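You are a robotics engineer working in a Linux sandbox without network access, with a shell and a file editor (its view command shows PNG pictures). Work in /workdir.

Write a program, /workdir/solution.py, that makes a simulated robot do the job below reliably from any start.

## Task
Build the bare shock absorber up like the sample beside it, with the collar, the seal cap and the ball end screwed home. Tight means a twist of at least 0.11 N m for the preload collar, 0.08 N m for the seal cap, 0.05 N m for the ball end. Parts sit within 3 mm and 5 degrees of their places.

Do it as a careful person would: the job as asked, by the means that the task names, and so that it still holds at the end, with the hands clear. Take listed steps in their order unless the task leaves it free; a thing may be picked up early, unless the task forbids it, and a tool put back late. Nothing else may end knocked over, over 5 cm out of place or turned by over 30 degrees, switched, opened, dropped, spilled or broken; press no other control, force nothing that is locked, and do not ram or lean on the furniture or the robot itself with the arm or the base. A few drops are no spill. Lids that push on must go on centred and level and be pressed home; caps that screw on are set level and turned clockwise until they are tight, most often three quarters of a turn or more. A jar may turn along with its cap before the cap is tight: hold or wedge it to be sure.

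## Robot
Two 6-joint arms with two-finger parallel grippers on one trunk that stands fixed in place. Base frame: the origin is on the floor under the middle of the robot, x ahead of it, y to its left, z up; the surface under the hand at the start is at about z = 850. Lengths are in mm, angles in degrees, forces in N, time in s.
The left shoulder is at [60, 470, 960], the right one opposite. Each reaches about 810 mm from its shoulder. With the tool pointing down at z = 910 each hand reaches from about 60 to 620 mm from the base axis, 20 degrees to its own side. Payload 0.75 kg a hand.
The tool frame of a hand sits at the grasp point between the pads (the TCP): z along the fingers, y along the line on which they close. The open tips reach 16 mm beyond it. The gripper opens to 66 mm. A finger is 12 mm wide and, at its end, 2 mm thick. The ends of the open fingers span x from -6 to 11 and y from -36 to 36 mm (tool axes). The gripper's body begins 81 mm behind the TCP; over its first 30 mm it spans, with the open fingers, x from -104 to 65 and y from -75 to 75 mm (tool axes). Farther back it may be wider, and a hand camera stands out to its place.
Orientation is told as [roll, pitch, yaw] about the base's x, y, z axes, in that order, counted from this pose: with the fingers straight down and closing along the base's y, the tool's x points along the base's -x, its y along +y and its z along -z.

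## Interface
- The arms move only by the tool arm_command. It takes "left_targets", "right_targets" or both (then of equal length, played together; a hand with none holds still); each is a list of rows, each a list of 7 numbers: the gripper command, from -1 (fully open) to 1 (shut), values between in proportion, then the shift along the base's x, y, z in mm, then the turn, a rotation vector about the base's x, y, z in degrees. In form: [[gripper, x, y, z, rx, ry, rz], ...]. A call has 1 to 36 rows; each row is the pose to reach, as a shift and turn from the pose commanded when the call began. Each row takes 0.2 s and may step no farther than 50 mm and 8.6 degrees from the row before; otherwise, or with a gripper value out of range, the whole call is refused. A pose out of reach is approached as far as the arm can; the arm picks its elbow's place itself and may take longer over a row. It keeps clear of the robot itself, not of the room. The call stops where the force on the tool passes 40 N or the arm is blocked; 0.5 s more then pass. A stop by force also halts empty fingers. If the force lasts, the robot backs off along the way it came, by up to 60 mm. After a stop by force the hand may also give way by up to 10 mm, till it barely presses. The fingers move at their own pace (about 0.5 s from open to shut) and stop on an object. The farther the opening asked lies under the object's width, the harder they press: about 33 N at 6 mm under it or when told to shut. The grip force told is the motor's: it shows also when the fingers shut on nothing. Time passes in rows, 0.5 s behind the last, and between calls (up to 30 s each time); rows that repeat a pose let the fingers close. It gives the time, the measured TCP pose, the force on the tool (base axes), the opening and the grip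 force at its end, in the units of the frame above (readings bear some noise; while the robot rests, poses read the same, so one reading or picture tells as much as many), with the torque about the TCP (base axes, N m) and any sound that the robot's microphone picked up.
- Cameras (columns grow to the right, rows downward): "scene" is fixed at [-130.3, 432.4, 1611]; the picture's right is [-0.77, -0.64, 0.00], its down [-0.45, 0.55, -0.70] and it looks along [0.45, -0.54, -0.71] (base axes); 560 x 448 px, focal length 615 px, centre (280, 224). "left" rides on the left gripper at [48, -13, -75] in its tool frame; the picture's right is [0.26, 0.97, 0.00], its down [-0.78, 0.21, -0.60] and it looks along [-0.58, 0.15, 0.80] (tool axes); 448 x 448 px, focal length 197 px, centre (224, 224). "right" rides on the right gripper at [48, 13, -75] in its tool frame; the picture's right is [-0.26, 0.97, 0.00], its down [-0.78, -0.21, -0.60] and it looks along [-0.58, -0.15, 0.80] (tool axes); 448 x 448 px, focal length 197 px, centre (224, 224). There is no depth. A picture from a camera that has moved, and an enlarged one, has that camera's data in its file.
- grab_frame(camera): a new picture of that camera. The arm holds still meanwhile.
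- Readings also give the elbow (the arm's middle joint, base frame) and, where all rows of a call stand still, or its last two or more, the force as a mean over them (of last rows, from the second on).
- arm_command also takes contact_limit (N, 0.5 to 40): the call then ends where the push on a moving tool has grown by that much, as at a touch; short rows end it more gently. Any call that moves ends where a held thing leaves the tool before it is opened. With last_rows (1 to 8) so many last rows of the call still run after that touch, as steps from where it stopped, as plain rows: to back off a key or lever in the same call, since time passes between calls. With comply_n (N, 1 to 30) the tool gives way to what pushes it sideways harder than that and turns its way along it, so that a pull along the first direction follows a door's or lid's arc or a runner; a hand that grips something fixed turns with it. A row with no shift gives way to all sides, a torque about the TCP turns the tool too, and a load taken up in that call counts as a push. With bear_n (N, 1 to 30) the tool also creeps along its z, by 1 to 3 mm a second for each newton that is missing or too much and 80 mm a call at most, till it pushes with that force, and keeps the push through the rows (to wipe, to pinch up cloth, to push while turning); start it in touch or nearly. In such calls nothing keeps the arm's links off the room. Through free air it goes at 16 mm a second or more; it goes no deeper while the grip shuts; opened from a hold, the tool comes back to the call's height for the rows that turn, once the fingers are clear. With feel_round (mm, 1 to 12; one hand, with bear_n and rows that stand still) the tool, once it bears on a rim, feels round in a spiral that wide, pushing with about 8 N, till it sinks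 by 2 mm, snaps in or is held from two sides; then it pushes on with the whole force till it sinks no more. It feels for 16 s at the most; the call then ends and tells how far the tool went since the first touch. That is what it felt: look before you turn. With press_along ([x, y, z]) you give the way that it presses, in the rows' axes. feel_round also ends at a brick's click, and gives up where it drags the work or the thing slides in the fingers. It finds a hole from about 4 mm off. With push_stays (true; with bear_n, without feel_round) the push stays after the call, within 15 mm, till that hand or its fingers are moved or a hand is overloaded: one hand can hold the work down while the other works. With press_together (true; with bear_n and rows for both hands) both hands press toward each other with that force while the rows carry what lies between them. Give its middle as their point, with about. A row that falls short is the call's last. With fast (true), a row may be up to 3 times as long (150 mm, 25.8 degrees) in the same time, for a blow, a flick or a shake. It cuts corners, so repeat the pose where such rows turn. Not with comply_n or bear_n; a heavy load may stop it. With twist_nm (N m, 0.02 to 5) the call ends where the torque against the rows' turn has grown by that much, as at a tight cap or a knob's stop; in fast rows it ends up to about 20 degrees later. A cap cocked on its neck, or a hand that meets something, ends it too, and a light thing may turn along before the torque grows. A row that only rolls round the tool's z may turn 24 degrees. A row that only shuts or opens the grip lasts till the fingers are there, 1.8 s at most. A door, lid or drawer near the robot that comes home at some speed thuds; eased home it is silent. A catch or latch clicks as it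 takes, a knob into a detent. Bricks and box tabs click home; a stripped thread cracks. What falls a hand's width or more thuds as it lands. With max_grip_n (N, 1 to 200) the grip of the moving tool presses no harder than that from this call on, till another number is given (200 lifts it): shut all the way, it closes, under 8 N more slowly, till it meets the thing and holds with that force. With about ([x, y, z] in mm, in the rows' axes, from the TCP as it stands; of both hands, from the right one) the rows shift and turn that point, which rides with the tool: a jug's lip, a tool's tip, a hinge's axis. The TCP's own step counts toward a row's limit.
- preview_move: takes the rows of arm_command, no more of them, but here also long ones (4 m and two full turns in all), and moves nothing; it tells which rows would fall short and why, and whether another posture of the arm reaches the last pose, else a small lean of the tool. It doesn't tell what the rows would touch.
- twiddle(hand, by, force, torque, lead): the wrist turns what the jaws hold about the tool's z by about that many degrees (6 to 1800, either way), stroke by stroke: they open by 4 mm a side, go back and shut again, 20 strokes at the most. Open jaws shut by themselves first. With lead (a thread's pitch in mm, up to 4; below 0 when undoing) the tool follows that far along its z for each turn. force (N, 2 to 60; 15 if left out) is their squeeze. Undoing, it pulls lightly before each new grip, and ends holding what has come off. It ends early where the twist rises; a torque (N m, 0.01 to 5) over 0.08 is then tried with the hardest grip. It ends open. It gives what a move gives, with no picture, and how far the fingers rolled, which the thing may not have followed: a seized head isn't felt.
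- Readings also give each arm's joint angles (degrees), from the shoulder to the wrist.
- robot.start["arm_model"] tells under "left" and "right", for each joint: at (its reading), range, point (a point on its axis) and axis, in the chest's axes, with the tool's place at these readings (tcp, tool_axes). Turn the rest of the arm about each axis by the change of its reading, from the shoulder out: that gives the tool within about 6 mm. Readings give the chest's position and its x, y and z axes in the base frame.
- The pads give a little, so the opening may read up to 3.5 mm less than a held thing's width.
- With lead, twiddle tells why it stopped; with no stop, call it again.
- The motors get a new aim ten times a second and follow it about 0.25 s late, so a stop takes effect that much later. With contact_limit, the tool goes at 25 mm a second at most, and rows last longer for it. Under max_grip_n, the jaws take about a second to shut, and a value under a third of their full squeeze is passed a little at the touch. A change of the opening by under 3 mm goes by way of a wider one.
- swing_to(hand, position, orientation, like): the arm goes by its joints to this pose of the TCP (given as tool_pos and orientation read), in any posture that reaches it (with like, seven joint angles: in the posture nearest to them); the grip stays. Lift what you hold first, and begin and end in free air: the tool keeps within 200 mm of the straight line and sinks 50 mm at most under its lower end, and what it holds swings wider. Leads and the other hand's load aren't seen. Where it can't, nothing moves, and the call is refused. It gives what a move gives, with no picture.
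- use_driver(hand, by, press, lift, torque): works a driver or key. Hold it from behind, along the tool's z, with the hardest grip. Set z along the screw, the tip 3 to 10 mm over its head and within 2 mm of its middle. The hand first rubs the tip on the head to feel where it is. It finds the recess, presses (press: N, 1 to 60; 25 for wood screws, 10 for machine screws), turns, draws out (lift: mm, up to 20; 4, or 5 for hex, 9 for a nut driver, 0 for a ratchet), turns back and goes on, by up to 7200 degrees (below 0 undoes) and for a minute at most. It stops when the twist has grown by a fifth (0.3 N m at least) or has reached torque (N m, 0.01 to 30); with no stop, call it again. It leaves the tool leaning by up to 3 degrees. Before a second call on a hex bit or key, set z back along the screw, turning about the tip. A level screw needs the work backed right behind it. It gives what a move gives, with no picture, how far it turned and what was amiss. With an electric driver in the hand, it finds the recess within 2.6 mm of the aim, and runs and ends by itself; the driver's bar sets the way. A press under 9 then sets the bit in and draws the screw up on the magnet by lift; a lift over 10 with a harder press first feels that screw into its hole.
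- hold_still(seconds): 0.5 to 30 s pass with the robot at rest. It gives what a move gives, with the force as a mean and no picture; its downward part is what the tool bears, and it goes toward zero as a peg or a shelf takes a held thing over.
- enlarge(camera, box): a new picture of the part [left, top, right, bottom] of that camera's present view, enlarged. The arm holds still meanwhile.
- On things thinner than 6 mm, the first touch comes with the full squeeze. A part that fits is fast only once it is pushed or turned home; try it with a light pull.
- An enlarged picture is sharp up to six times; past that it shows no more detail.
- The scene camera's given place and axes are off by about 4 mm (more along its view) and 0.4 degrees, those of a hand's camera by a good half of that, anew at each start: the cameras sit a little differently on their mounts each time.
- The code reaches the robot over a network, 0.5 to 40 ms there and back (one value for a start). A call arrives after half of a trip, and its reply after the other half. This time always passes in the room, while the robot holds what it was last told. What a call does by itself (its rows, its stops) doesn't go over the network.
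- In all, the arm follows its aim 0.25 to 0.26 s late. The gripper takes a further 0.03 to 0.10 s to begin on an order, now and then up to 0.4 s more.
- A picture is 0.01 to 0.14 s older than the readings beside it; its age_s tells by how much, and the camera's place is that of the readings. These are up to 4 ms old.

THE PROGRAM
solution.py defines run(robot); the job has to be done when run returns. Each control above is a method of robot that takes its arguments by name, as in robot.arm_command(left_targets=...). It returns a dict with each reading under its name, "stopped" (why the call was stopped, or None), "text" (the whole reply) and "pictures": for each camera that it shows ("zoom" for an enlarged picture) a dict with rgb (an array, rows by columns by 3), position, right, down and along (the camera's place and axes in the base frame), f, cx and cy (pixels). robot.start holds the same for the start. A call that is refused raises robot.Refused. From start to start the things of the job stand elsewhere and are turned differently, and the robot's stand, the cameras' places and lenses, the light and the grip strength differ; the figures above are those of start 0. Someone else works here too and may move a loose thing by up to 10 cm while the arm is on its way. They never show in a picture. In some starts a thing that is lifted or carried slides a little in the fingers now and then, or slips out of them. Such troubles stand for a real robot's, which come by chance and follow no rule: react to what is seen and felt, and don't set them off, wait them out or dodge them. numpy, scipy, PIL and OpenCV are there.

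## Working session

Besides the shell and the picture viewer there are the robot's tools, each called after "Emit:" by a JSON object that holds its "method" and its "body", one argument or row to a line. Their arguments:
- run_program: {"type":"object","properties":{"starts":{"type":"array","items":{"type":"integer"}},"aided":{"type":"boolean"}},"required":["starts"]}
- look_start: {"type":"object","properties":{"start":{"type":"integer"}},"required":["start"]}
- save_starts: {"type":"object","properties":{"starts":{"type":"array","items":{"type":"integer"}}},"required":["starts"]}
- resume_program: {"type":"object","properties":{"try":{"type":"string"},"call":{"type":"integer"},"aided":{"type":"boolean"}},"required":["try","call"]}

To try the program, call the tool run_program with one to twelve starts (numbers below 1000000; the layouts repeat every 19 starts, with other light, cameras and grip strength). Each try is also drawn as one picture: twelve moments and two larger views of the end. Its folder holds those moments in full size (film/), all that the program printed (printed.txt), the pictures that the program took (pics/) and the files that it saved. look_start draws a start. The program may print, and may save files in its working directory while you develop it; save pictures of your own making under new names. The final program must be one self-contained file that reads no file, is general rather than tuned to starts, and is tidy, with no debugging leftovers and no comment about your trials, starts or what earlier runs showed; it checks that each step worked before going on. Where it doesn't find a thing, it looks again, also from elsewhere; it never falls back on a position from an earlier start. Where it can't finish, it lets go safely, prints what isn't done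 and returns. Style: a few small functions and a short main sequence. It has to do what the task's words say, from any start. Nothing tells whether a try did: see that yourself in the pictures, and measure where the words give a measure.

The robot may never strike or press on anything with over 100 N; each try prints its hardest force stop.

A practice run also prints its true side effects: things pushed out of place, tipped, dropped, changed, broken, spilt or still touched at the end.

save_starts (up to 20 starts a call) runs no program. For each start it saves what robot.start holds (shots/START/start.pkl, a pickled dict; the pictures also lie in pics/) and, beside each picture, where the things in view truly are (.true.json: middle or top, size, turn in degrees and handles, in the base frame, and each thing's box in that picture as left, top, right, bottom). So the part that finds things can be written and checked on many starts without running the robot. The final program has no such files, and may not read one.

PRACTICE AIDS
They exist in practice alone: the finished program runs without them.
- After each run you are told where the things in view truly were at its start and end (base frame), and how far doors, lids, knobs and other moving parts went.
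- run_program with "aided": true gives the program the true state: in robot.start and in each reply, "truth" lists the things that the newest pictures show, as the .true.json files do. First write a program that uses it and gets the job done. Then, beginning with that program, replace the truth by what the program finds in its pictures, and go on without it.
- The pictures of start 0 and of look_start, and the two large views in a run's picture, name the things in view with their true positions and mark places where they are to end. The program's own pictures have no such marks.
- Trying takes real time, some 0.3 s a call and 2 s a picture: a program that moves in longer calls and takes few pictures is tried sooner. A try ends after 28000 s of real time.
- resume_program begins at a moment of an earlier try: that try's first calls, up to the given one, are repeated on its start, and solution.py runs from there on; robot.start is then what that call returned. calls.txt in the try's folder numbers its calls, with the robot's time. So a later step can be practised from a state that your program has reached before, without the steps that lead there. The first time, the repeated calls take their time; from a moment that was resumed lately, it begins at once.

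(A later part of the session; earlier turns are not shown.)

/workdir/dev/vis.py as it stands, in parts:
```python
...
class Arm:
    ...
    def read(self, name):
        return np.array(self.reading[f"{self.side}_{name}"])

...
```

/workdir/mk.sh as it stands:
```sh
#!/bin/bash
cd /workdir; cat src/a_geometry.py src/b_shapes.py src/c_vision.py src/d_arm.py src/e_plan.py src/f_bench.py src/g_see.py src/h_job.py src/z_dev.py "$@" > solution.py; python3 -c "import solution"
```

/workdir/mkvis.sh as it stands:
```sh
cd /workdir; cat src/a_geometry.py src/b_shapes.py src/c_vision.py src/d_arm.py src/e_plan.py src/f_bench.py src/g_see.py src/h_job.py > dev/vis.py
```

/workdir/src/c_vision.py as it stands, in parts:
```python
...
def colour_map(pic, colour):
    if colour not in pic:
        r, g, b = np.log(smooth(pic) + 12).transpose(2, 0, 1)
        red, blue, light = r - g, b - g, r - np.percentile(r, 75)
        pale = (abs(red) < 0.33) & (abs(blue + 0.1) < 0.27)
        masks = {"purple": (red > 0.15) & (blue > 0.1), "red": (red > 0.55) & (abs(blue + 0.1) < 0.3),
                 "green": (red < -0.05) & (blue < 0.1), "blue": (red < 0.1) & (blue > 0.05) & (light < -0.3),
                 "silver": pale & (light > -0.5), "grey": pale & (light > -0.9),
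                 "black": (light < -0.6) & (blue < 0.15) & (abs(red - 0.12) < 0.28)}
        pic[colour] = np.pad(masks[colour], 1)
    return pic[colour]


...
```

```bash
cd /workdir && cat src/d_arm.py src/e_plan.py src/f_bench.py
```

```text
# ---------------------------------------------------------------- an arm

JOINTS = [0, 1, 3, 4, 5, 6]
FRICTION = np.array([0.2, 0.55, 0.55, 0.08, 0.1, 0.4])   # how far each joint trails its command
CALIBRATION_DOUBT = np.array([1.5, 0.6, 0.8, 3, 1.5, 2, 15, 15, 3, 0.5, 0.5, 0.5, 0.25, 0.25, 0.25])
MODEL_NOISE = np.diag(np.square([0.6, 0.6, 0.6, 0.1, 0.1, 0.1]))
STIFFNESS = 75.0   # of shoulder and elbow, in N mm for each square degree
FULL_WIDTH = 66.0
REACH = 595.0   # from shoulder to wrist, with the elbow still bent


class Arm:
    """One arm with its hand and camera. Poses are true poses: readings corrected by the calibration."""

    def __init__(self, robot, side):
        self.robot, self.side, self.reading = robot, side, robot.start
        model = robot.start["arm_model"][side]
        chest = pose(robot.start["chest position"], np.transpose(robot.start["chest axes"]))
        self.zero, self.limits = np.array(model["at"])[JOINTS], np.array(model["range"])[JOINTS]
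        self.points = apply(chest, model["point"])[JOINTS]
        self.axes = unit(np.array(model["axis"]) @ chest[:3, :3].T)[JOINTS]
        self.first = chest @ pose(model["tcp"], turn(turn_vector(np.transpose(model["tool_axes"]))))
        self.shoulder, self.wrist = self.points[1], apply(inv(self.first), self.points[4])
        self.mount = inv(self.first) @ camera_pose(robot.start["pictures"][side])
        self.calibration = np.zeros(15)   # joint offsets, shift of the base, twist of the camera
        self.fix = np.eye(4)              # what the last sighting showed beyond the calibration
        self.sightings = []
        self.command = self.inverse(pose(self.read("tool_pos") + 6 * UP, DOWNWARD), self.angles())[0]
        self.sag = self.command - self.angles()
        self.opening, self.parked = FULL_WIDTH, False
        self.held = None
        self.grip, self.spin = np.eye(4), np.eye(4)   # the held part's pose in the tool's frame is their product

    # kinematics

    def forward(self, q):
        """The tool's pose at joint angles q, and its change with them."""
        T, axes, points = np.eye(4), [], []
        for axis, point, R in zip(self.axes, self.points, turn(self.axes * (q - self.zero)[:, None])):
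            axes.append(T[:3, :3] @ axis)
            points.append(apply(T, point))
            T = T @ about(point, R)
        T = T @ self.first
        return T, np.c_[np.radians(np.cross(axes, T[:3, 3] - points)), axes].T

    def inverse(self, T, q):
        """Joint angles near q for the uncorrected pose T, and by how much they miss it."""
        for _ in range(40):
            now, J = self.forward(q)
            miss = step_between(now, T)
            if norm(miss) < 0.01:
                break
            step = np.linalg.solve(J.T @ J + 1e-3 * np.eye(6), J.T @ miss)
            q = q + step * min(1, 25 / abs(step).max())
            q[2] = max(q[2], 14)
        return q, norm(miss)

    def uncorrected(self, T):
        return pose(-self.calibration[6:9]) @ inv(self.fix) @ T

    def slack(self, T):
        """How much farther than to the pose T the arm could stretch."""
        return REACH - norm(apply(self.uncorrected(T), self.wrist) - self.shoulder)

    def angles_for(self, T, near=None, spare=0):
        """The joint readings at which the tool truly has the pose T, or None if it is out of reach."""
        if self.slack(T) < spare - 3:
            return None
        offsets, T = self.calibration[:6], self.uncorrected(T)
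        if near is None:
            way, first = T[:2, 3] - self.shoulder[:2], self.first[:2, 3] - self.shoulder[:2]
            swing = np.degrees(np.arctan2(way[1], way[0]) - np.arctan2(first[1], first[0])) * self.axes[0, 2]
            near = np.array([self.zero[0] + swing, 15, 80, 0, 85, 0])
            roll = untwist(inv(self.forward(near)[0]) @ T)[5] * np.sign(self.axes[5] @ self.first[:3, 2])
            near[5] = np.clip(roll, -170, 170)
        q, miss = self.inverse(T, near + offsets)
        q = q - offsets
        inside = (q > self.limits[:, 0] + 3 + spare).all() and (q < self.limits[:, 1] - 3 - spare).all()
        return q if miss < 0.3 and inside else None

    def read(self, name):
        return np.array(self.reading[f"{self.side}_{name}"])

    def angles(self):
        """The joint angles, made finer by the reading of the tool's place."""
        q = self.read("joint angles")[JOINTS]
        T, J = self.forward(q)
        return q + J[:3].T @ np.linalg.solve(J[:3] @ J[:3].T + np.eye(3), self.read("tool_pos") - T[:3, 3])

    def calibrated(self, q, calibration):
        return pose(calibration[6:9]) @ self.forward(q + calibration[:6])[0]

    def pose_at(self, q):
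        return self.fix @ self.calibrated(q, self.calibration)

    def tool(self):
        return self.pose_at(self.angles())

    def lens(self):
        return twist(self.calibration[9:]) @ self.mount

    def tips(self):
        return apply(self.tool(), [0, 0, TIPS])

    def camera(self):
        return self.tool() @ self.lens()

    # motion

    def send(self, commands, turn_limit=8.0, **options):
        """Commands these joint angles in turn, in rows that are short enough."""
        rows, last = [], self.command
        for q in commands:
            step = step_between(self.forward(last)[0], self.forward(q)[0])
            n = int(max(norm(step[:3]) / 46, norm(step[3:]) / turn_limit, abs(q - last).max() / 23)) + 1
            rows, last = rows + [last + (q - last) * (k + 1) / n for k in range(n)], q
        for piece in np.array_split(rows + rows[-1:], len(rows) // 36 + 1):
            origin, gripper = self.forward(self.command)[0], 1 - 2 * self.opening / FULL_WIDTH
            targets = [[gripper, *step_between(origin, self.forward(q)[0])] for q in piece]
            self.reading = self.robot.arm_command(**{f"{self.side}_targets": targets}, **options)
            self.command = piece[-1]
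            if self.reading["stopped"] or abs(self.command - self.angles()).max() > 9:
                self.command = self.angles()
                raise Trouble(f"the {self.side} arm was stopped: {self.reading['stopped'] or 'it fell short'}")

    def play(self, path, touching=False):
        """Goes through these joint angles, each joint's command leading by its sag and friction."""
        before, commands = self.angles(), []
        lag = np.clip(self.command - self.sag - before, -FRICTION, FRICTION) * [0.5, 0.5, 0.5, 1, 1, 0.5]
        for a, b in zip([before, *path], path):
            lag = np.where(abs(b - a) > 0.02, np.sign(b - a) * FRICTION, lag)
            commands.append(b + self.sag + lag)
        self.send(commands)
        if not touching:
            lag = self.command - self.sag - self.angles()
            self.sag = self.sag + lag - np.clip(lag, -FRICTION, FRICTION)

    def path_to(self, goal, pace, q0):
        """Joint angles along a straight line from q0 to the pose, pace mm apart."""
        T0, q1 = self.pose_at(q0), self.angles_for(goal)
        if q1 is None:
            raise Trouble(f"the {self.side} arm does not reach {goal[:3, 3].round()}")
        way = goal[:3, 3] - T0[:3, 3]
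        turning = max(norm(step_between(T0, goal)[3:]), abs((q1 - q0)[5]) - abs((q1 - q0)[0]))
        n, path = int(max(norm(way) / pace, turning / 6)) + 1, []
        for t in np.arange(1, n + 1) / n:
            t = t - 0.25 * np.sin(2 * np.pi * t) / (2 * np.pi)
            near = q0 + t * (q1 - q0)
            q = self.angles_for(pose(T0[:3, 3] + t * way, self.pose_at(near)[:3, :3]), near, spare=-5)
            path.append(near if q is None else q)
        return path

    def move(self, *goals, pace=35, touching=False):
        """Goes straight from pose to pose."""
        path = [self.angles()]
        for goal in goals:
            path += self.path_to(goal, pace, path[-1]) + [self.angles_for(goal)] * (goal is not goals[-1])
        self.play(path[1:], touching)

    def nudge(self, shift, lever, least):
        """Shifts the point at lever (tool frame) with the wrist, which is finest, or up and down with the elbow too."""
        q = self.angles()
        T, J = self.forward(q + self.calibration[:6])
        J = (J[:3] + np.radians(np.cross(J[3:].T, T[:3, :3] @ lever)).T)[:len(shift), 5 - len(shift):5]
        change = np.linalg.solve(J, shift)
        q[5 - len(shift):5] += change * (abs(change) * norm(J, axis=0) > least)
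        self.play([q])

    def settle(self, goal, within=0.55, height_within=1.2, lever=(0, 0, TIPS)):
        """Comes to rest with the point at lever where it is in the goal."""
        for k in range(25):
            miss = apply(goal, lever) - apply(self.tool(), lever)
            if k < 3 and (norm(miss) > 3.5 or norm(step_between(self.tool(), goal)[3:]) > 1.5):
                self.move(goal)
            elif abs(miss[2]) > height_within:
                self.nudge(miss, lever, 0)
            elif norm(miss[:2]) > within:
                self.nudge(miss[:2], lever, 0.6 * within)
            else:
                break

    def roll(self, by, step=23.0):
        """Turns the hand about its own axis, anticlockwise from above."""
        self.send([self.command + [0, 0, 0, 0, 0, np.sign(self.axes[5, 2]) * by]], step)

    def press(self, force):
        """Leans down on what the hand touches, by about this force beyond the joints' friction."""
        q, down = self.angles(), -self.forward(self.angles())[1][2]
        lead = np.sign(down) * FRICTION + force * down / STIFFNESS
        self.send([np.where([0, 1, 1, 0, 0, 0], q + self.sag + lead, self.command)])

    def twist(self):
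        """The torque with which the wrist turns the hand clockwise, friction included."""
        return -self.read("wrist_torque") @ self.tool()[:3, 2]

    def set_opening(self, opening, **options):
        self.opening = float(np.clip(opening, 0, FULL_WIDTH))
        rows = [[1 - 2 * self.opening / FULL_WIDTH, 0, 0, 0, 0, 0, 0]] * 2
        self.reading = self.robot.arm_command(**{f"{self.side}_targets": rows}, **options)
        return float(self.read("width"))

    # sight

    def look(self, points, margin=6, past_load=False):
        """A picture enlarged to show these points. It knows what the hand, and its load, hide in it."""
        lens, width, load, grip = self.lens(), self.read("width"), past_load and self.held, self.grip

        def hides(X):
            rays = apply(lens, unit(X)[:, None] * np.arange(30, 170, 1.0)[:, None])
            hidden = in_fingers(rays, width)
            if load:
                hidden |= in_column(apply(inv(grip), rays), [(load.radius + 1.5, z) for z in (-1, load.height + 1)])
            return hidden.any(1)
        return dict(enlarged(self.robot, self.side, apply(inv(self.camera()), points), margin), hides=hides)

    def find_fingers(self):
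        """Finds from the fingertips how the camera really sits on the hand."""
        edges = finger_edges(self.read("width"))
        pic = enlarged(self.robot, self.side, apply(inv(self.mount), edges[:, :3]), 12)
        share, T, _ = locate(pic, lambda eye: edges, [inv(self.mount)], (2.5, 2.5, 2.5, 0.05, 0.05, 0.05))
        if share < 0.6:
            raise Trouble(f"the {self.side} camera does not show the fingertips")
        self.mount = inv(T)

    def calibrate(self, anchor, seen, information):
        """Takes in that the pose anchor was seen at seen in the camera's frame."""
        noise = inv(information + 1e-3 * np.eye(6))
        self.sightings.append((self.angles(), seen, np.linalg.cholesky(inv(noise + MODEL_NOISE)).T))

        def miss(x, q, seen):
            return untwist(inv(anchor) @ self.calibrated(q, x) @ twist(x[9:]) @ self.mount @ seen)

        def misses(x):
            return np.r_[np.ravel([weight @ miss(x, q, seen) for q, seen, weight in self.sightings]), x / CALIBRATION_DOUBT]
        self.calibration = least_squares(misses, self.calibration, loss="soft_l1", f_scale=2, max_nfev=8).x
        rest = MODEL_NOISE @ inv(MODEL_NOISE + noise) @ miss(self.calibration, self.angles(), seen)
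        self.fix = anchor @ inv(twist(rest)) @ inv(anchor)


# ---------------------------------------------------------------- planning grasps

TABLE = 850.0
CARRY_HEIGHT = 172.0   # over the table: clear of the sample
HAND_BOXES = np.array([[-35, 0, -112, 35, 76, -77], [30, 0, -105, 68, 28, -60], [-115, 0, -160, -30, 28, -90],
                       [-35, 0, -220, 35, 35, -110]], float)
FINGER_BOXES = np.array([[-6, 0, 8, 12, 8, TIPS], [-11, 0, -7, 17, 15, 8], [-17, 0, -27, 23, 25, -7],
                         [-26, 0, -77, 26, 30, -27]], float)


def hand_boxes(opening):
    """One half of the hand, as low and high corners in the tool's frame."""
    return np.vstack([HAND_BOXES, FINGER_BOXES + np.array([0, 1, 0] * 2) * opening / 2])


def corners(boxes):
    return np.array([[b[i], s * b[4], b[k]] for b in boxes for i in (0, 3) for s in (-1, 1) for k in (2, 5)])


def clearance(T, opening, balls):
    """How far the hand stays from obstacles that are given as rows of [centre, radius]."""
    X, boxes = apply(inv(T), balls[:, :3])[:, None], hand_boxes(opening)
    X[..., 1] = abs(X[..., 1])
    outside = np.maximum(boxes[:, :3] - X, X - boxes[:, 3:])
    return (norm(np.maximum(outside, 0), axis=2) + np.minimum(outside.max(2), 0) - balls[:, 3:]).min()


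def column_balls(P, profile):
    r, z = np.transpose(profile)
    heights = np.linspace(min(r[0], z[-1]) / 2, z[-1] - min(r[-1], z[-1]) / 2, int(z[-1] / 6) + 1)
    return np.c_[apply(P, heights[:, None] * UP), np.interp(heights, z, r)]


def stand_balls(S):
    rim = [line([s * 27, -45, 2], [s * 27, 140, 2], 24) for s in (-1, 1)]
    rim += [line([-30, y, 2], [30, y, 2], 8) for y in (-42, 137)]
    rim += [line([s * 15, y - 22, 19], [s * 15, y + 22, 19], 6) for s in (-1, 1) for y in (0, SAMPLE_Y)]
    X = apply(S, np.vstack(rim)[:, :3])
    return np.vstack([np.c_[X, np.full(len(X), 3.0)], column_balls(S @ pose([0, SAMPLE_Y, 0]), SAMPLE)])


def grip_for(part, lean):
    """The part's pose in the tool's frame when the hand leans by so much about the closing line."""
    R = turn([0, -lean, 0]) @ DOWNWARD
    pad = np.array([min(abs(lean) / 6, 3.0), 0, TIPS - 3])
    T = pose(part.hold * UP - R @ pad, R)
    lowest = apply(T, [[-1.6, 0, TIPS], [8.2, 0, TIPS]])[:, 2].min()
    return inv(raised(T, max(0, 2.0 - lowest)))


def holding(P, yaw, grip):
    """The tool's pose when a part that is held with this grip is at P, turned about its axis by yaw."""
    return P @ pose(R=turn(yaw * UP)) @ inv(grip)


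def within_reach(arm, T, pivot=(0, 0, TIPS)):
    """T, leaning outwards about the pivot (tool frame) as little as the arm needs."""
    point = apply(T, pivot)
    axis = unit(np.cross(point - arm.shoulder, UP))
    for lean in range(0, 50, 2):
        leaning = about(point, turn(lean * axis)) @ T
        if arm.slack(leaning) > 0:
            break
    return leaning


def aloft(arm, T):
    """T raised until the fingers and what they hold are over everything."""
    lowest = min(apply(T, [0, 0, TIPS])[2], (T @ arm.grip)[2, 3] if arm.held else np.inf)
    return within_reach(arm, raised(T, max(0, TABLE + CARRY_HEIGHT - lowest)))


def bearing(arm, point):
    return np.degrees(np.arctan2(*(point - arm.shoulder)[1::-1]))


def lookout(arm, target, height, swing=0):
    """A pose in which the fingers point at the target from this far."""
    T = pose(target + (height + TIPS) * UP, turn((bearing(arm, target) / 2 + swing) * UP) @ DOWNWARD)
    return within_reach(arm, T, (0, 0, height + TIPS))


def strain(arm, T, opening, room, least=4.0):
    """How awkward the pose is in the room, which is (obstacles, far end of the free bench)."""
    balls, far = room
    twisted = np.degrees(np.arccos(unit(T[:2, 0]) @ unit(arm.shoulder[:2] - apply(T, arm.wrist)[:2])))
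    if arm.slack(T) < 2 or twisted > 162:
        return np.inf
    X = apply(T, corners(hand_boxes(opening)))
    gap = min(clearance(T, opening, balls), X[:8 * len(HAND_BOXES), 2].min() - TABLE)
    if gap < least:
        return np.inf
    return max(0, 20 - gap) ** 2 / 40 + max(0, X[:, 0].max() - far) ** 2 / 150 + (twisted / 120) ** 2


def best_yaw(arm, places, grip, opening, room):
    """The cost and yaw of the easiest way to hold a part at each of these places."""
    options = [(sum(strain(arm, holding(P, yaw, grip), opening, room) for P in places) / len(places), yaw)
               for yaw in range(-180, 180, 10)]
    for cost, yaw in sorted(options):
        if cost < np.inf and all(arm.angles_for(holding(P, yaw, grip), spare=3) is not None for P in places):
            return cost, yaw
    return np.inf, 0


# ---------------------------------------------------------------- the bench

class Bench:
    """What is known of the bench: where the stand and the loose parts are, and what is mounted."""

    def __init__(self, robot):
        self.robot = robot
        self.arms = [Arm(robot, "left"), Arm(robot, "right")]
        self.stand, self.model, self.loose = None, Stand(), {}
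        self.far = 0.0   # the bench is known to be free up to this x

    def nearest_arm(self, point):
        return min(self.arms, key=lambda arm: norm(arm.shoulder - point) + 60 * (not arm.sightings))

    def room(self, part, mounting=False):
        """The obstacles to the hand while it takes this part from the table, or mounts it."""
        balls = [stand_balls(self.stand)] + [column_balls(P, p.profile) for p, P in self.loose.items() if p is not part]
        if mounting:   # the shaft goes between the fingers, up to the palm
            balls.append(column_balls(self.stand, BARE)[-8:] - [0, 0, 0, 9])
        else:
            balls.append(column_balls(self.stand, BARE))
            balls += [column_balls(raised(self.stand, p.seat), p.profile) for p in self.model.mounted]
        return np.vstack(balls), self.far

    def travel(self, arm, T):
        """Brings the hand over T by way of the carrying height, with the other arm out of the way."""
        for other in self.arms:
            if other is not arm and not other.parked:
                self.park(other)
        arm.parked = False
        arm.move(aloft(arm, arm.tool()), aloft(arm, T))

    def park(self, arm):
        arm.move(aloft(arm, arm.tool()), pose(arm.shoulder + [220, 0, 200], DOWNWARD))
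        arm.parked = True
```

```bash
cd /workdir && cat src/g_see.py src/h_job.py
```

```text
# ---------------------------------------------------------------- finding the stand and the parts

STAND_BOX = [[-32, -47, 0], [32, -47, 0], [-32, 142, 0], [32, 142, 0], [0, 0, 140], [0, SAMPLE_Y, 150]]


def grid(centre, half_x, half_y, step):
    return centre + np.mgrid[-half_x:half_x:step, -half_y:half_y:step, 0:1].reshape(3, -1).T


def spun(angles):
    return [pose(R=turn(angle * UP)) for angle in angles]


def level(T, z):
    return pose([T[0, 3], T[1, 3], z], uprighting(T[:3, 2]) @ T[:3, :3])


def cameras_on_table(bench):
    """Names one camera after the other that may show the stand, and takes it there."""
    for arm in bench.arms:
        bench.park(arm)
    yield "scene"
    for share in (0.2, 0.6):
        for arm in bench.arms:
            bench.travel(arm, lookout(arm, np.array([340, share * arm.shoulder[1], TABLE]), 280))
            yield arm.side


def find_stand(bench):
    places = grid(np.array([400, 0, TABLE]), 250, 500, 2.5)
    for name in cameras_on_table(bench):
        pic = bench.robot.grab_frame(camera=name)["pictures"][name]
        camera = camera_pose(pic)
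        for _, S in likely_poses(pic, camera, bench.model, spun(range(0, 360, 5)), places, 3.0)[:4]:
            close_up = enlarged(bench.robot, name, apply(inv(camera) @ S, STAND_BOX), 12)
            share, T, _ = locate(close_up, bench.model.shape, [inv(camera) @ S], (5, 5, 2, 0.7, 0.7, 3))
            if share > 0.5:
                bench.stand = level(camera @ T, TABLE)
                return
    raise Trouble("no camera shows the stand")


def sight_stand(bench, arm):
    """Looks at the stand, and corrects the arm's calibration by it."""
    top, pic = pose(SHAFT_TOP * UP), arm.look(apply(bench.stand, STAND_BOX), 12, past_load=True)
    guess = inv(arm.camera()) @ bench.stand @ top
    for doubt in (4, 10, 18, 28)[0 if arm.sightings else 2:]:
        share, T, information = locate(pic, placed(bench.model.shape, inv(top)), [guess], [doubt] * 3 + [doubt / 5] * 3)
        if share > 0.5:
            return arm.calibrate(bench.stand @ top, T, information)
    raise Trouble(f"the {arm.side} camera does not show the stand")


def prepare(bench, arm):
    """Calibrates an arm before its first use."""
    for y, height, swing in ((50, 250, 0), (0, CARRY_HEIGHT, -50), (60, CARRY_HEIGHT, 60))[len(arm.sightings):]:
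        bench.travel(arm, lookout(arm, apply(bench.stand, [-15, y, 0]), height, swing))
        if not arm.sightings:
            arm.find_fingers()
        sight_stand(bench, arm)


def see_part(arm, part, P, doubt, shape=None, spins=(0,)):
    """The share of its edges, and the pose near P, in which a close look shows the part; else 0 and None."""
    outline = np.vstack([circle(part.radius + 2 * doubt[0], z, 8) for z in (-doubt[2], part.height + doubt[2])])
    pic, camera, shape = arm.look(apply(P, outline[:, :3])), arm.camera(), shape or part.shape
    share, T, _ = locate(pic, shape, [inv(camera) @ P @ spin for spin in spun(spins)], doubt)
    if likeness(pic, shape, T) > part.sure and colour_share(pic, part, T) > 0.4:
        return share, camera @ T
    return 0, None


def see_loose(arm, part, P, doubt):
    share, P = see_part(arm, part, P, (doubt, doubt, 0.4, 0.2, 0.2, part.spin_doubt), spins=part.spins[::2])
    return level(P, TABLE) if share else None


def see_held(arm):
    """Measures how the part sits between the fingers."""
    part, P = arm.held, arm.tool() @ arm.grip
    fits = [see_part(arm, part, P, (*doubt, part.spin_doubt / 4), placed(part.shape, arm.spin))
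            for doubt in ((1.5, 0.7, 1.5, 1.5, 2), (4, 1, 4, 2, 10))]
    share, P = fits[int(fits[1][0] > fits[0][0] + 0.1)]
    if not share:
        raise Trouble(f"the {part.name} does not show between the fingers")
    grip = inv(arm.tool()) @ P
    spin = pose(R=turn(untwist(inv(arm.grip) @ grip)[5] * UP))
    arm.grip, arm.spin = grip @ inv(spin), spin @ arm.spin


def scan(bench, arm, centre, parts):
    """Looks for these parts on the table round the centre. Notes, and gives, those that it finds."""
    pic, places = arm.look(centre + circle(120, 0, 8)[:, :3]), grid(centre, 170, 170, 1.0)
    x, y, _ = apply(inv(bench.stand), places).T
    places, found = places[(abs(x) > 32) | (abs(y - SAMPLE_Y / 2) > 95)], []
    for part in parts:
        for cost, P in likely_poses(pic, arm.camera(), part, spun(part.spins), places, 2.5)[:2]:
            if cost < 0.6 and (P := see_loose(arm, part, P, 2)) is not None:
                bench.loose[part], bench.far = P, max(bench.far, P[0, 3] + 25)
                found.append(part)
                break
    return found


def search(bench, parts):
    """Looks over the table, from one place after the other, until these parts are found."""
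    tiles = [(10, y, 0) for y in (-60, 150, -260, 330)]
    tiles += [(x, y, swing) for x, swing in ((-70, 40), (100, -40)) for y in (40, -140, 220, -320, 400)]
    for x, y, swing in tiles:
        missing, centre = [part for part in parts if part not in bench.loose], apply(bench.stand, [x, y, 0])
        if not missing:
            return
        arm = bench.nearest_arm(centre)
        prepare(bench, arm)
        bench.travel(arm, lookout(arm, centre, 255, swing))
        scan(bench, arm, centre, missing)


def gap_to_seat(bench, part):
    """How far over its seat the part sits on the shock, or None if it is not on it."""
    arm = bench.nearest_arm(bench.stand[:3, 3])
    prepare(bench, arm)
    bench.travel(arm, lookout(arm, apply(bench.stand, [-60, 0, 0]), CARRY_HEIGHT))
    arm.set_opening(FULL_WIDTH)
    sight_stand(bench, arm)
    P = raised(bench.stand, part.seat + (1.5 if part.tight else 0))

    def shape(eye):
        return unhidden(part.shape(eye), eye, lambda X: bench.model.solid(X + (P[2, 3] - TABLE) * UP))
    share, seen = see_part(arm, part, P, (0.2, 0.2, 2, 0.5, 0.5, part.spin_doubt), shape, part.spins)
    return seen[2, 3] - TABLE - part.seat if share else None


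# ---------------------------------------------------------------- taking parts and putting them on

LEANS = (0, 8, -8, 16, -16, 24, -24, 32, -32)
THREAD = 3.0         # how far a screwed part goes down its thread
SQUEEZE = 21.0       # with which the pads slip at some twice the twist that is needed
WRIST_FRICTION, TWIST_NOISE = 0.09, 0.03   # in the reading of the twist, in N m
LOWEST_GRIP = 37.4   # with a part lower than this, the palm of the upright hand would meet the shaft


def gate_for(part):
    """The height at which the part has to be well aimed on its way down."""
    return {COLLAR: BODY_TOP + 2.5, SPACER: BODY_TOP + 2.5, SPRING: BUMP.seat + 2.5}.get(part, SHAFT_TOP + 2.5)


def mounting_yaw(bench, arm, part, grip):
    places = [raised(bench.stand, z) for z in (gate_for(part) + 2, max(part.seat, LOWEST_GRIP))]
    return best_yaw(arm, places, grip, 2 * part.radius + 9, bench.room(part, mounting=True))


def choose_grasp(bench, part):
    """The arm, yaw and grip to take the part with, and whether to mount it from that grasp."""
    options, room, P = [], bench.room(part), pose(bench.loose[part][:3, 3])
    for arm in bench.arms:
        for lean in LEANS:
            grip = grip_for(part, lean)
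            cost, yaw = best_yaw(arm, [P], grip, 2 * part.radius + 16, room)
            if cost < np.inf:
                cost += (lean / 8) ** 2 + 3 * (not arm.sightings)
                options += [(cost + mounting_yaw(bench, arm, part, grip)[0], arm, yaw, grip, True),
                            (cost + 14, arm, yaw, grip, False)]
    if not options:
        raise Trouble(f"no hand gets at the {part.name}")
    return min(options, key=lambda option: option[0])[1:]


def approach(bench, part):
    """Brings a hand over the part, and follows if the part has been moved. Gives the grasp."""
    for _ in range(4):
        before = {p: P[:3, 3] for p, P in bench.loose.items()}
        arm, yaw, grip, direct = choose_grasp(bench, part)
        prepare(bench, arm)
        bench.travel(arm, lookout(arm, before[part] - [25, 0, 0], 200))
        arm.set_opening(FULL_WIDTH)
        if part not in scan(bench, arm, before[part], list(before)):
            break
        if all(norm(bench.loose[p][:3, 3] - place) < 12 for p, place in before.items()):
            return arm, yaw, grip, direct
    del bench.loose[part]
    raise Trouble(f"the {part.name} is no longer where it was")


def take(bench, part):
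    arm, yaw, grip, direct = approach(bench, part)
    P, arm.opening = bench.loose[part], 2 * part.radius + 16
    T = holding(pose(P[:3, 3]), yaw, grip)
    bench.travel(arm, T)
    arm.move(within_reach(arm, raised(T, part.height - part.hold + 25)))
    P = see_loose(arm, part, P, 3)
    if P is None:
        raise Trouble(f"the {part.name} does not show under the hand")
    T = holding(pose(P[:3, 3]), yaw, grip)
    arm.move(raised(T, 6), pace=12)
    arm.settle(T, 1.0, 1.0)
    width = arm.set_opening(0, max_grip_n=200)
    if not 2 * part.radius - 5 < width < 2 * part.radius + 2:
        arm.set_opening(2 * part.radius + 16)
        raise Trouble(f"the fingers missed the {part.name}")
    aligned = pose(P[:3, 3], turn(yaw * UP))
    arm.held, arm.grip, arm.spin = part, inv(arm.tool()) @ aligned, inv(aligned) @ P
    arm.grip[1, 3] = 0
    del bench.loose[part]
    if not direct:
        put_down(bench, arm, part)


def put_down(bench, arm, part):
    """Sets the held part on a free spot near the stand, from where it is easily taken."""
    options, room = [], bench.room(part)
    builder = min(bench.arms, key=lambda a: norm(a.shoulder - bench.stand[:3, 3]))
    for place in apply(bench.stand, grid(np.array([0, 70, 0]), 90, 240, 45)):
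        if (norm(room[0][:, :2] - place[:2], axis=1) - room[0][:, 3]).min() > part.radius + 30:
            cost, yaw = best_yaw(arm, [pose(place)], arm.grip, 2 * part.radius + 12, room)
            again = best_yaw(builder, [pose(place)], grip_for(part, 0), 2 * part.radius + 16, room)[0]
            options.append((cost + 2 * min(again, 20) + norm(place - arm.tool()[:3, 3]) / 100, yaw, place))
    _, yaw, place = min(options, key=lambda option: option[0])
    T = holding(pose(place), yaw, arm.grip)
    bench.travel(arm, T)
    arm.move(raised(T, 8))
    arm.settle(raised(T, 3), 2, 1.5)
    arm.move(raised(T, -0.5), pace=2, touching=True)
    arm.set_opening(2 * part.radius + 12)
    arm.held, bench.loose[part] = None, pose(place, turn(yaw * UP)) @ arm.spin


def lower(arm, at, z, enough, pace):
    """Lowers the held part towards the height z, rocking it if it catches, until it is down to enough."""
    for push, rock in ((2, 0), (4, 1.5), (6, 2.5)):
        ring = circle(rock, 0, 6)[:, :3] if rock else []
        arm.move(*[pose(shift) @ at(z - push) for shift in ring], at(z - push), pace=pace, touching=True)
        if (arm.tool() @ arm.grip)[2, 3] - TABLE < enough:
            return
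    raise Trouble(f"the {arm.held.name} does not go down")


def put_on(bench, arm, part):
    """Lowers the held part over the shaft and lets go of it in its place."""
    cost, yaw = mounting_yaw(bench, arm, part, arm.grip)
    if cost == np.inf:
        return put_down(bench, arm, part)

    def at(z):
        return within_reach(arm, holding(raised(bench.stand, z), yaw, arm.grip), arm.grip[:3, 3])
    gate, low = gate_for(part), max(part.seat + 0.5 + (THREAD if part.tight else 0), LOWEST_GRIP + 12)
    bench.travel(arm, at(SHAFT_TOP))
    sight_stand(bench, arm)
    see_held(arm)
    arm.move(*[at(z) for z in sorted({SHAFT_TOP + 7.5, gate + 5}, reverse=True)], pace=12)
    see_held(arm)
    arm.settle(at(gate + 1), 0.55, 2, lever=arm.grip[:3, 3])
    lower(arm, at, max(gate - 12, low), gate - 6, 2)
    lower(arm, at, low, low + (5 if low > part.seat + 5 else 2), 3)
    arm.set_opening(2 * part.radius + 9)
    arm.held = None


def feel_for_load(arm):
    """Notices when the fingers have lost their part."""
    if arm.held and arm.set_opening(0) < 2 * arm.held.radius - 6:
        arm.held = None


def mount(bench, part):
    """Does whatever comes next for this part, until it is seen on the shock."""
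    failures = 0
    for _ in range(24):
        holder = next((arm for arm in bench.arms if arm.held), None)
        try:
            if holder and failures % 4 == 3:
                failures += 1
                put_down(bench, holder, part)
            elif holder:
                put_on(bench, holder, part)
            elif part in bench.loose:
                take(bench, part)
            elif gap_to_seat(bench, part) is not None:
                return
            else:
                search(bench, [part])
                if part not in bench.loose:
                    break
        except (Trouble, bench.robot.Refused) as trouble:
            print(f"Trying again: {trouble}.")
            failures += 1
            for arm in bench.arms:
                feel_for_load(arm)
    raise Trouble(f"the {part.name} could not be put on")


# ---------------------------------------------------------------- screwing

def stroke_plan(bench, part):
    """The arm that turns the part with the least lean, that lean, and the yaws from and to which it can."""
    P, room = raised(bench.stand, part.seat + THREAD), bench.room(part, mounting=True)
    for lean in range(0, 30, 3):
        for arm in sorted(bench.arms, key=lambda arm: arm.parked):
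            grip, runs = grip_for(part, lean), [[]]
            for yaw in bearing(arm, P[:3, 3]) + np.arange(155, -160, -5):
                if strain(arm, holding(P, yaw, grip), 2 * part.radius + 9, room, 2.0) < np.inf:
                    runs[-1].append(yaw)
                else:
                    runs.append([])
            longest = max(runs, key=len)
            if len(longest) > 16:
                return arm, lean, longest[0], longest[-1]
    raise Trouble(f"no hand can turn the {part.name}")


class Strokes:
    """The strokes with which a hand turns a part down its thread."""

    def __init__(self, bench, part):
        self.bench, self.part, self.wide = bench, part, 2 * part.radius + 9
        self.arm, self.lean, self.first, self.last = stroke_plan(bench, part)
        self.turned, self.twists = 0, []

    def at(self, yaw):
        z = max(self.part.seat + max(0, THREAD - self.turned / 360), LOWEST_GRIP)
        return holding(raised(self.bench.stand, z), yaw, grip_for(self.part, self.lean))

    def come(self):
        arm, over = self.arm, raised(self.at(self.first), self.part.height + 2)
        prepare(self.bench, arm)
        arm.opening = self.wide
        self.bench.travel(arm, over)
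        sight_stand(self.bench, arm)
        arm.move(within_reach(arm, raised(over, 2)), pace=15)
        arm.settle(within_reach(arm, over), 1.5, 2)

    def turn_hand(self, a, b):
        if self.lean == 0:
            return self.arm.roll(b - a)
        yaws = np.linspace(a, b, int(abs(b - a) / 7) + 2)[1:]
        self.arm.play([self.arm.angles_for(self.at(yaw)) for yaw in yaws], touching=True)

    def stroke(self, force, step, span, limit):
        """Grips, turns by up to span until the twist passes the limit, and lets go. Gives the greatest twist,
        and whether the fingers rolled round the part instead of turning it."""
        arm, yaw, end = self.arm, self.first, max(self.last, self.first - span)
        arm.settle(self.at(yaw), 1.0, 1.4)
        width = arm.set_opening(0, max_grip_n=force)
        if self.lean == 0:
            arm.press(1.5)
        places, most, rolled = [arm.tips()], 0, False
        while yaw > end + 5 and most < limit and not rolled:
            by = min(step, yaw - end)
            self.turn_hand(yaw, yaw - by)
            yaw, self.turned = yaw - by, self.turned + by
            self.twists.append(arm.twist())
            most = max(most, self.twists[-1] - np.median(self.twists + [WRIST_FRICTION] * 5))
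            drift = arm.tips() - places[-(24 // step):][0]
            rolled = norm(drift[:2]) > 1.8 or arm.read("width") < width - 1.2
            places.append(arm.tips())
        arm.set_opening(self.wide)
        self.turn_hand(yaw, self.first)
        return most, rolled


def tighten(strokes):
    """Turns until the part has resisted fresh grips. Gives the greatest twist that it took."""
    tight = strokes.part.tight
    felt, sure = tight + TWIST_NOISE, 1.3 * tight + TWIST_NOISE
    while strokes.turned < 2400:
        twist, rolled = strokes.stroke(SQUEEZE, 22, 360, felt)
        squeeze, proof, most = SQUEEZE, 0, 0
        while twist > felt or rolled:
            twist, rolled = strokes.stroke(squeeze, 6, 36, 2 * tight + TWIST_NOISE)
            proof, most = proof + (3 if twist > sure else 1), max(most, twist)
            if proof >= 6 and most > felt:
                return most
            if proof > 12:
                break
            squeeze = squeeze if twist > sure else 200
    raise Trouble(f"the {strokes.part.name} does not get tight")


def screw(bench, part):
    """Screws the part home: until it is felt to be tight and seen to be down."""
    for _ in range(4):
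        try:
            strokes = Strokes(bench, part)
            strokes.come()
            twist, gap = tighten(strokes), gap_to_seat(bench, part)
            if gap is None or gap > 2:
                raise Trouble(f"the {part.name} is not down on its seat")
            return print(f"The {part.name} is screwed home with {twist:.2f} N m.")
        except (Trouble, bench.robot.Refused) as trouble:
            print(f"Trying again: {trouble}.")
            for arm in bench.arms:
                arm.set_opening(2 * part.radius + 9)
            mount(bench, part)
    raise Trouble(f"the {part.name} could not be screwed home")


# ---------------------------------------------------------------- the job

def clear_hands(bench):
    """Sets down what a hand still holds, and takes both hands away."""
    for arm in bench.arms:
        try:
            if arm.held:
                put_down(bench, arm, arm.held)
            bench.park(arm)
        except (Trouble, bench.robot.Refused) as trouble:
            print(f"The {arm.side} hand could not be taken away: {trouble}.")


def run(robot):
    bench = Bench(robot)
    try:
        find_stand(bench)
        search(bench, PARTS)
        for part in PARTS:
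            mount(bench, part)
            if part.tight:
                screw(bench, part)
            bench.model.mounted.append(part)
        print("The shock absorber is built.")
    except (Trouble, robot.Refused) as trouble:
        print(f"Stopped: {trouble}. Not done: {', '.join(part.name for part in PARTS[len(bench.model.mounted):])}.")
    clear_hands(bench)
```

```bash
cd /workdir && cat src/z_dev.py; cat dev/accept2.py; ls runs | tail -20; ls dev
```

```text
# ======== development hooks
import pickle, time, functools, traceback
np.set_printoptions(precision=2, suppress=True, linewidth=250)
class D: robot=None; bench=None; n=0; clock=0; truth={}; tag=''; fit=None; t0=time.time(); save=True; arm=None
def say(*a):
    with open('log.txt','a') as f: print(f'{D.clock:6.1f}',*a,file=f)
def draw(pic, T, shape):
    im = pic['rgb'].copy()
    for u, v in in_picture(pic, T, shape(inv(T)[:3, 3]))[1]: im[int(v):int(v)+2, int(u)] = (0,255,0)
    return im
class Spy:
    Refused=property(lambda s:s.r.Refused)
    def __init__(s,robot): s.r=robot; s.start=robot.start; s.calls=0; s.note(robot.start)
    def note(s,r):
        D.clock=r.get('clock',D.clock)
        for t in r.get('truth',[]): D.truth[t['name']]=dict(t,at=D.clock)
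    def __getattr__(s,name):
        def call(**k):
            r=getattr(s.r,name)(**k); s.note(r); s.calls+=1
            extra=[l for l in r['text'].split('\n') if l.strip() and not l.startswith(('left_','right_','clock','chest','left joints','right joints'))]
            if r.get('stopped') or (extra and name=='arm_command'): say('   call',s.calls,name,'stopped:',r.get('stopped'),extra)
            return r
        return call
def tr(part):
    t=D.truth.get(part.name)
    return f"true {t['centre']} yaw {t['yaw']} tilt {t['tilt']} age {D.clock-t['at']:.0f}" if t else ''
def state(arm):
    O=D.bench.stand[:3,3] if D.bench.stand is not None else 0
    return f"{arm.side[0]} tips {(arm.tool()@[0,0,TIPS,1])[:3]-O} tilt {180-tilt_of(arm.tool()):.1f} F {arm.read('force').round()} w {arm.read('width')} g {arm.read('grip_force')}"+(f" part {(arm.tool()@arm.grip)[:3,3]-O}" if arm.held else '')
def wrap(name,before=None,after=None,owner=None):
    f=getattr(owner,name) if owner else globals()[name]
    @functools.wraps(f)
    def g(*a,**k):
        if before: before(*a,**k)
        try: r=f(*a,**k)
        except Trouble as e: say('TROUBLE in',name,':',e); raise
        if after: after(r,*a,**k)
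        return r
    setattr(owner,name,g) if owner else globals().__setitem__(name,g)
def after_locate(r,pic,shape,guesses,doubt):
    share,T,H=r; D.fit=(pic,T,share); D.n+=1
    say(f' [{D.n}] {D.tag} share {share:.2f} off',untwist(inv(guesses[0])@T),'doubt',np.array(doubt))
    cv2.imwrite(f't{D.n:03d}.jpg',draw(pic,T,shape)[:,:,::-1],[cv2.IMWRITE_JPEG_QUALITY,85])
    if D.save:
        arm=D.arm; more=dict(side=arm.side,lens=arm.lens(),tool=arm.tool(),width=float(arm.read('width')),grip=arm.grip,spin=arm.spin,held=arm.held and arm.held.name) if arm else {}
        pickle.dump(dict(tag=D.tag,T=T,share=share,guesses=guesses,doubt=doubt,stand=D.bench.stand,mounted=[p.name for p in D.bench.model.mounted],truth=dict(D.truth),pic={k:pic[k] for k in('rgb','position','right','down','along','f','cx','cy')},**more),open(f't{D.n:03d}.pkl','wb'))
wrap('locate',after=after_locate)
wrap('likeness',after=lambda r,*a:setattr(D,'like',r))
def tag(t): D.tag=t
wrap('look',before=lambda arm,*a,**k:setattr(D,'arm',arm),owner=Arm)
wrap('find_fingers',before=lambda arm:tag('fingers'),owner=Arm)
wrap('find_stand',before=lambda b:tag('scene'),after=lambda r,b:say('STAND',untwist(b.stand)))
wrap('sight_stand',before=lambda b,arm:tag('stand'))
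wrap('calibrate',after=lambda r,arm,*a:len(arm.sightings)==3 and say('cal',arm.side,arm.calibration),owner=Arm)
wrap('see_loose',before=lambda arm,part,P,doubt:tag(('far ' if doubt<2.5 else 'table ')+part.name))
wrap('see_held',before=lambda arm:tag('held '+arm.held.name),after=lambda r,arm:say('    grip',arm.grip[:3,3],arm.grip[:3,2]*57.3,state(arm)))
wrap('see_part',after=lambda r,arm,part,*a,**k:say('    like %.2f'%D.like,'colour %.2f'%colour_share(D.fit[0],part,D.fit[1]),'ok' if r[0] else 'NO',(arm.camera()@D.fit[1])[:3,3],'spin %.0f'%untwist(arm.camera()@D.fit[1])[5],tr(part)))
wrap('gap_to_seat',before=lambda b,part:say('INSPECT',part.name),after=lambda r,b,part:say('GAP',part.name,r and round(r,1),tr(part)))
_sp=see_part
def see_part(arm,part,P,doubt,shape=None,*a,**k):
    if shape and not arm.held: tag('mounted '+part.name)
    return _sp(arm,part,P,doubt,shape,*a,**k)
def after_likely(r,pic,camera,thing,*a):
    if r: say('   likely',getattr(thing,'name','stand'),[(round(float(c),2),P[:2,3].round().tolist()) for c,P in r[:2]])
wrap('likely_poses',after=after_likely)
wrap('scan',before=lambda b,arm,c,parts:say('SCAN',arm.side,c.round()))
wrap('choose_grasp',after=lambda r,b,part:say('GRASP',part.name,r[0].side,'yaw',r[1],'lean %.0f'%np.degrees(np.arcsin(r[2][0,2])),'direct',r[3]))
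wrap('take',before=lambda b,part:say('TAKE',part.name,'call',b.robot.calls))
wrap('put_on',before=lambda b,arm,part:say('PUT ON',part.name,'call',b.robot.calls))
wrap('put_down',before=lambda b,arm,part:say('PUT DOWN',part.name))
wrap('screw',before=lambda b,part:say('SCREW',part.name,'call',b.robot.calls))
wrap('stroke_plan',after=lambda r,b,part:say('STROKES',r[0].side,np.array(r[1:])))
wrap('set_opening',after=lambda r,arm,o,**k:say('  open %.0f'%o,state(arm)),owner=Arm)
wrap('move',after=lambda r,arm,*g,**k:k.get('touching') and say('  touch to %.1f'%((g[-1]@arm.grip)[2,3]-TABLE),state(arm)),owner=Arm)
wrap('settle',after=lambda r,arm,goal,*a,**k:say('  settled',apply(goal,k.get('lever',(0,0,TIPS)))-apply(arm.tool(),k.get('lever',(0,0,TIPS)))),owner=Arm)
PLAYS=[]
def before_play(arm,path,touching=False): D.before=arm.angles(); D.cmd=arm.command; D.sag=arm.sag
def after_play(r,arm,path,touching=False):
    PLAYS.append(dict(side=arm.side,before=D.before,cmd0=D.cmd,sag0=D.sag,want=path[-1],prev=path[-2] if len(path)>1 else D.before,n=len(path),cmd=arm.command,q=arm.angles(),touching=touching,settle=D.settle,clock=D.clock,J=arm.forward(arm.angles())[1],held=bool(arm.held)))
D.settle=0; D.count=0
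wrap('play',before=before_play,after=after_play,owner=Arm)
def before_settle(*a,**k): D.count+=1; D.settle=D.count
wrap('settle',before=before_settle,after=lambda *a,**k:setattr(D,'settle',0),owner=Arm)
def stroke_log(r,arm):
    s=D.strokes; t=D.truth.get(s.part.name,{})
    say(f'   turned {s.turned:.0f} tw {r:.2f} med {np.median(s.twists+[r]):.2f} lag6 {abs((arm.command-arm.angles())[5]):.1f}',state(arm),t.get('yaw'),t.get('centre'),t.get('tilt'))
wrap('twist',after=stroke_log,owner=Arm)
wrap('stroke',before=lambda s,*a:setattr(D,'strokes',s),after=lambda r,s,*a:say('  stroke',a[0],'most %.2f'%r[0],'rolled',r[1]),owner=Strokes)
_Bench=Bench
class Bench(_Bench):
    def __init__(s,robot): super().__init__(robot); D.bench=s
_run=run
def run(robot):
    try: _run(Spy(robot))
    except Exception: say(traceback.format_exc()); print(traceback.format_exc()[-600:])
    pickle.dump(PLAYS,open('plays.pkl','wb'))
    say('END',[p.name for p in D.bench.model.mounted],'real %.0f'%(time.time()-D.t0))
from scores import *
res=[];col=[]
for pat in sys.argv[1:]:
  for v in load(pat):
    if 'tool' not in v: continue
    kind,part,shape,true,cam,off=setup(v); pic=v['pic']; T=v['T']; c=colour_share(pic,part,T); s=likeness(pic,shape,T)
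    if true or c>.4: res.append((part.name,kind[0],true,s,v['name']))
    if true or s>part.sure: col.append((part.name,kind[0],true,c,v['name']))
print('likeness'); report(res); print('colour'); report(col)
016_start110
016_start96
017_start100
017_start129
017_start96
018_start100
018_start129
018_start96
019_start200
019_start201
019_start202
019_start203
019_start204
019_start205
019_start206
019_start207
019_start208
019_start209
020_start207
021_start207
accept.py
accept2.py
an1.py
an2.py
an3.py
base.py
cal.pkl
col.py
data.py
drift.py
e1.py
e2.py
ed.py
fingmask.py
fit2.py
fit3.py
fit4.py
fitfing.py
fitgen.py
fitparts.py
fitstand.py
fric.py
geo.py
kin.py
kin_data.pkl
layouts.py
light.py
m1.py
m_left_0.png
m_left_1.png
m_right_0.png
m_right_1.png
m_scene_0.png
m_scene_1.png
mont.py
plan_test.py
rough.json
rough.py
sag.py
scores.py
screws.py
settles.py
settles2.py
settles3.py
settles4.py
sheet.py
show.py
showfit.py
stand.pkl
test_find.py
test_held.py
test_stand.py
trk.py
v.png
v1.png
v2.png
vis.py
```

```bash
cd /workdir && python3 - <<'E'
import re
p='src/c_vision.py'; s=open(p).read()
s=s.replace('''"black": (light < -0.6) & (blue < 0.15) & (abs(red - 0.12) < 0.28)}''','''"black": (light < -0.6) & (blue < 0.15) & (red > -0.15)}''')
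open(p,'w').write(s)
E
bash mkvis.sh; cd dev; cat scores.py; time python3 accept2.py '019*' 2>&1 | cut -c1-220
```

```text
from vis import *; from data import *; import collections
np.set_printoptions(precision=2,suppress=True,linewidth=250)
NAMES={p.name:p for p in PARTS}
def setup(v):
    kind,name=v['tag'].split(' ',1); part=NAMES[name]; add_hides(v); cam=v['tool']@v['lens']
    S=v['stand']; off=S[:2,3]-np.array([min((325,375,425),key=lambda x:abs(x-S[0,3])),min((130,80,30,-20,-120,-270),key=lambda y:abs(y-S[1,3]))])
    shape=part.shape
    if kind=='held': shape=placed(part.shape,v['spin'])
    if kind=='mounted':
        m=Stand(); m.mounted=[NAMES[n] for n in v['mounted']]; z=(cam@v['guesses'][0])[2,3]-TABLE
        shape=lambda eye:unhidden(part.shape(eye),eye,lambda X:m.solid(X+z*UP))
    t=v['truth'].get(name); X=(cam@v['T'])[:3,3]
    true=t is not None and norm(X[:2]-off-t['centre'][:2])<7 and abs(X[2]+part.height/2-t['centre'][2])<6
    return kind,part,shape,true,cam,off
def load(pat):
    return stream(pat,('far','table','held','mounted'))
def report(res):
    for name in NAMES:
        T=sorted((s,k+n) for nm,k,t,s,n in res if nm==name and t); F=sorted(((s,k+n) for nm,k,t,s,n in res if nm==name and not t),reverse=True)
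        print(f'  {name:15s} true',' '.join('%.2f(%s)'%x for x in T[:3]),' | false',' '.join('%.2f(%s)'%x for x in F[:3]))
def agreement(pic,shape,T,tol,least,ratio):
    edges=shape(inv(T)[:3,3]); X,uv,n=in_picture(pic,T,edges)
    if len(X)<10: return 0
    reach=max(1.5,tol*pic['f']/np.median(apply(T,X)[:,2]))
    s=np.linspace(-reach,reach,9)
    P=(uv[:,None]+s[:,None]*n[:,None]-0.5).astype(np.float32)
    if 'g' not in pic:
        b=cv2.GaussianBlur(np.log(pic['rgb'].astype(np.float32)+20),(0,0),1.3); pic['g']=[cv2.Sobel(b,-1,*d,scale=1/8) for d in((1,0),(0,1))]
    gx,gy=(cv2.remap(g,P,None,cv2.INTER_LINEAR) for g in pic['g'])
    across=norm(gx*n[:,None,:1]+gy*n[:,None,1:],axis=2); along=norm(-gx*n[:,None,1:]+gy*n[:,None,:1],axis=2)
    ok=((across>least)&(across>ratio*along)).any(1)
    return ok.sum()/max(len(X),0.7*len(edges))
if __name__=='__main__':
    V=load(sys.argv[1]); res=collections.defaultdict(list)
    for v in V:
        kind,part,shape,true,cam,off=setup(v); pic=v['pic']; T=v['T']; col=colour_share(pic,part,T)>0.4
        edges=shape(inv(T)[:3,3]); X,uv,n=in_picture(pic,T,edges); sc={'old':v['share']}
        if len(X)>=10:
            px=pic['f']/np.median(apply(T,X)[:,2])
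            for tol in(.6,1.): sc['canny%.1f'%tol]=(1-edge_cost(pic,apply(T,X),n,max(2.5,tol*px)))*len(X)/max(len(X),.7*len(edges))
            for a in((.3,.03,2),(.3,.02,3),(.3,.05,2)): sc[str(a)]=agreement(pic,shape,T,*a)
        for k,s in sc.items():
            if true or col: res[k].append((part.name,kind[0],true,s,v['name']))
    for k in res: print(k); report(res[k])
likeness
  preload collar  true 0.47(f209:017) 0.52(f206:006) 0.53(f209:023)  | false 
  spacer ring     true 0.68(f209:007) 0.75(f206:018) 0.75(f203:007)  | false 0.30(f206:019)
  seal cap        true 0.62(f200:027) 0.66(f202:025) 0.66(f205:008)  | false 0.71(f200:024) 0.71(f200:019) 0.47(f205:061)
  bump stop       true 0.69(f206:024) 0.70(f206:014) 0.71(f202:012)  | false 
  shock spring    true 0.61(h201:087) 0.62(h207:098) 0.62(h201:085)  | false 
  spring cup      true 0.84(f207:103) 0.86(f206:030) 0.86(f206:008)  | false 0.37(f208:028) 0.35(f208:023) 0.30(f207:092)
  ball end        true 0.67(h201:105) 0.67(h201:104) 0.68(h201:103)  | false 0.47(f203:025) 0.47(f203:026) 0.47(f207:068)
colour
  preload collar  true 0.62(f204:006) 0.62(m200:055) 0.62(m200:058)  | false 0.00(f204:031)
  spacer ring     true 0.62(f203:007) 0.62(h208:052) 0.62(h208:053)  | false 0.12(f208:029) 0.12(f208:024) 0.12(f207:007)
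  seal cap        true 0.69(m201:056) 0.69(m201:059) 0.75(f203:017)  | false 1.00(f200:019) 0.88(f200:024) 0.00(f205:065)
  bump stop       true 0.94(f201:071) 0.94(f203:008) 0.94(f208:011)  | false 
  shock spring    true 0.66(h207:095) 0.66(h207:097) 0.69(h207:096)  | false 
  spring cup      true 0.75(m201:098) 0.75(m207:116) 0.81(h207:106)  | false 
  ball end        true 0.75(f208:033) 0.83(f200:011) 0.83(f201:007)  | false 
real	0m35.934s
user	0m29.972s
sys	0m5.864s
```

```bash
cd /workdir && grep -A1 -E '^\s*[0-9.]+\s+\[(19|24|27)\]' runs/019_start200/log.txt | cut -c1-220; ./mk.sh; ls -la solution.py
```

```text
  72.5  [19] far seal cap share 0.42 off [-0.68  0.22 -0.04 -0.02 -0.03 -0.  ] doubt [2.  2.  0.4 0.2 0.2 0.1]
  72.5     colour 1.00 NO [371.66 355.44 849.96] spin -0 true [374.0, 366.0, 856.0] yaw -108.0 tilt 0 age 0
--
 102.5  [24] far seal cap share 0.40 off [ 0.31  0.39  0.01 -0.04 -0.02 -0.  ] doubt [2.  2.  0.4 0.2 0.2 0.1]
 102.5     colour 0.94 NO [372.93 355.93 850.01] spin -0 true [374.0, 366.0, 856.0] yaw -108.0 tilt 0 age 0
--
 121.9  [27] far seal cap share 0.45 off [ 0.01 -0.   -0.05 -0.02  0.    0.  ] doubt [2.  2.  0.4 0.2 0.2 0.1]
 121.9     colour 1.00 NO [369.92 355.86 849.95] spin 0 true [374.0, 366.0, 856.0] yaw -108.0 tilt 0 age 0
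-rw-r--r-- 1 agent agent 62487 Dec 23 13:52 solution.py
```

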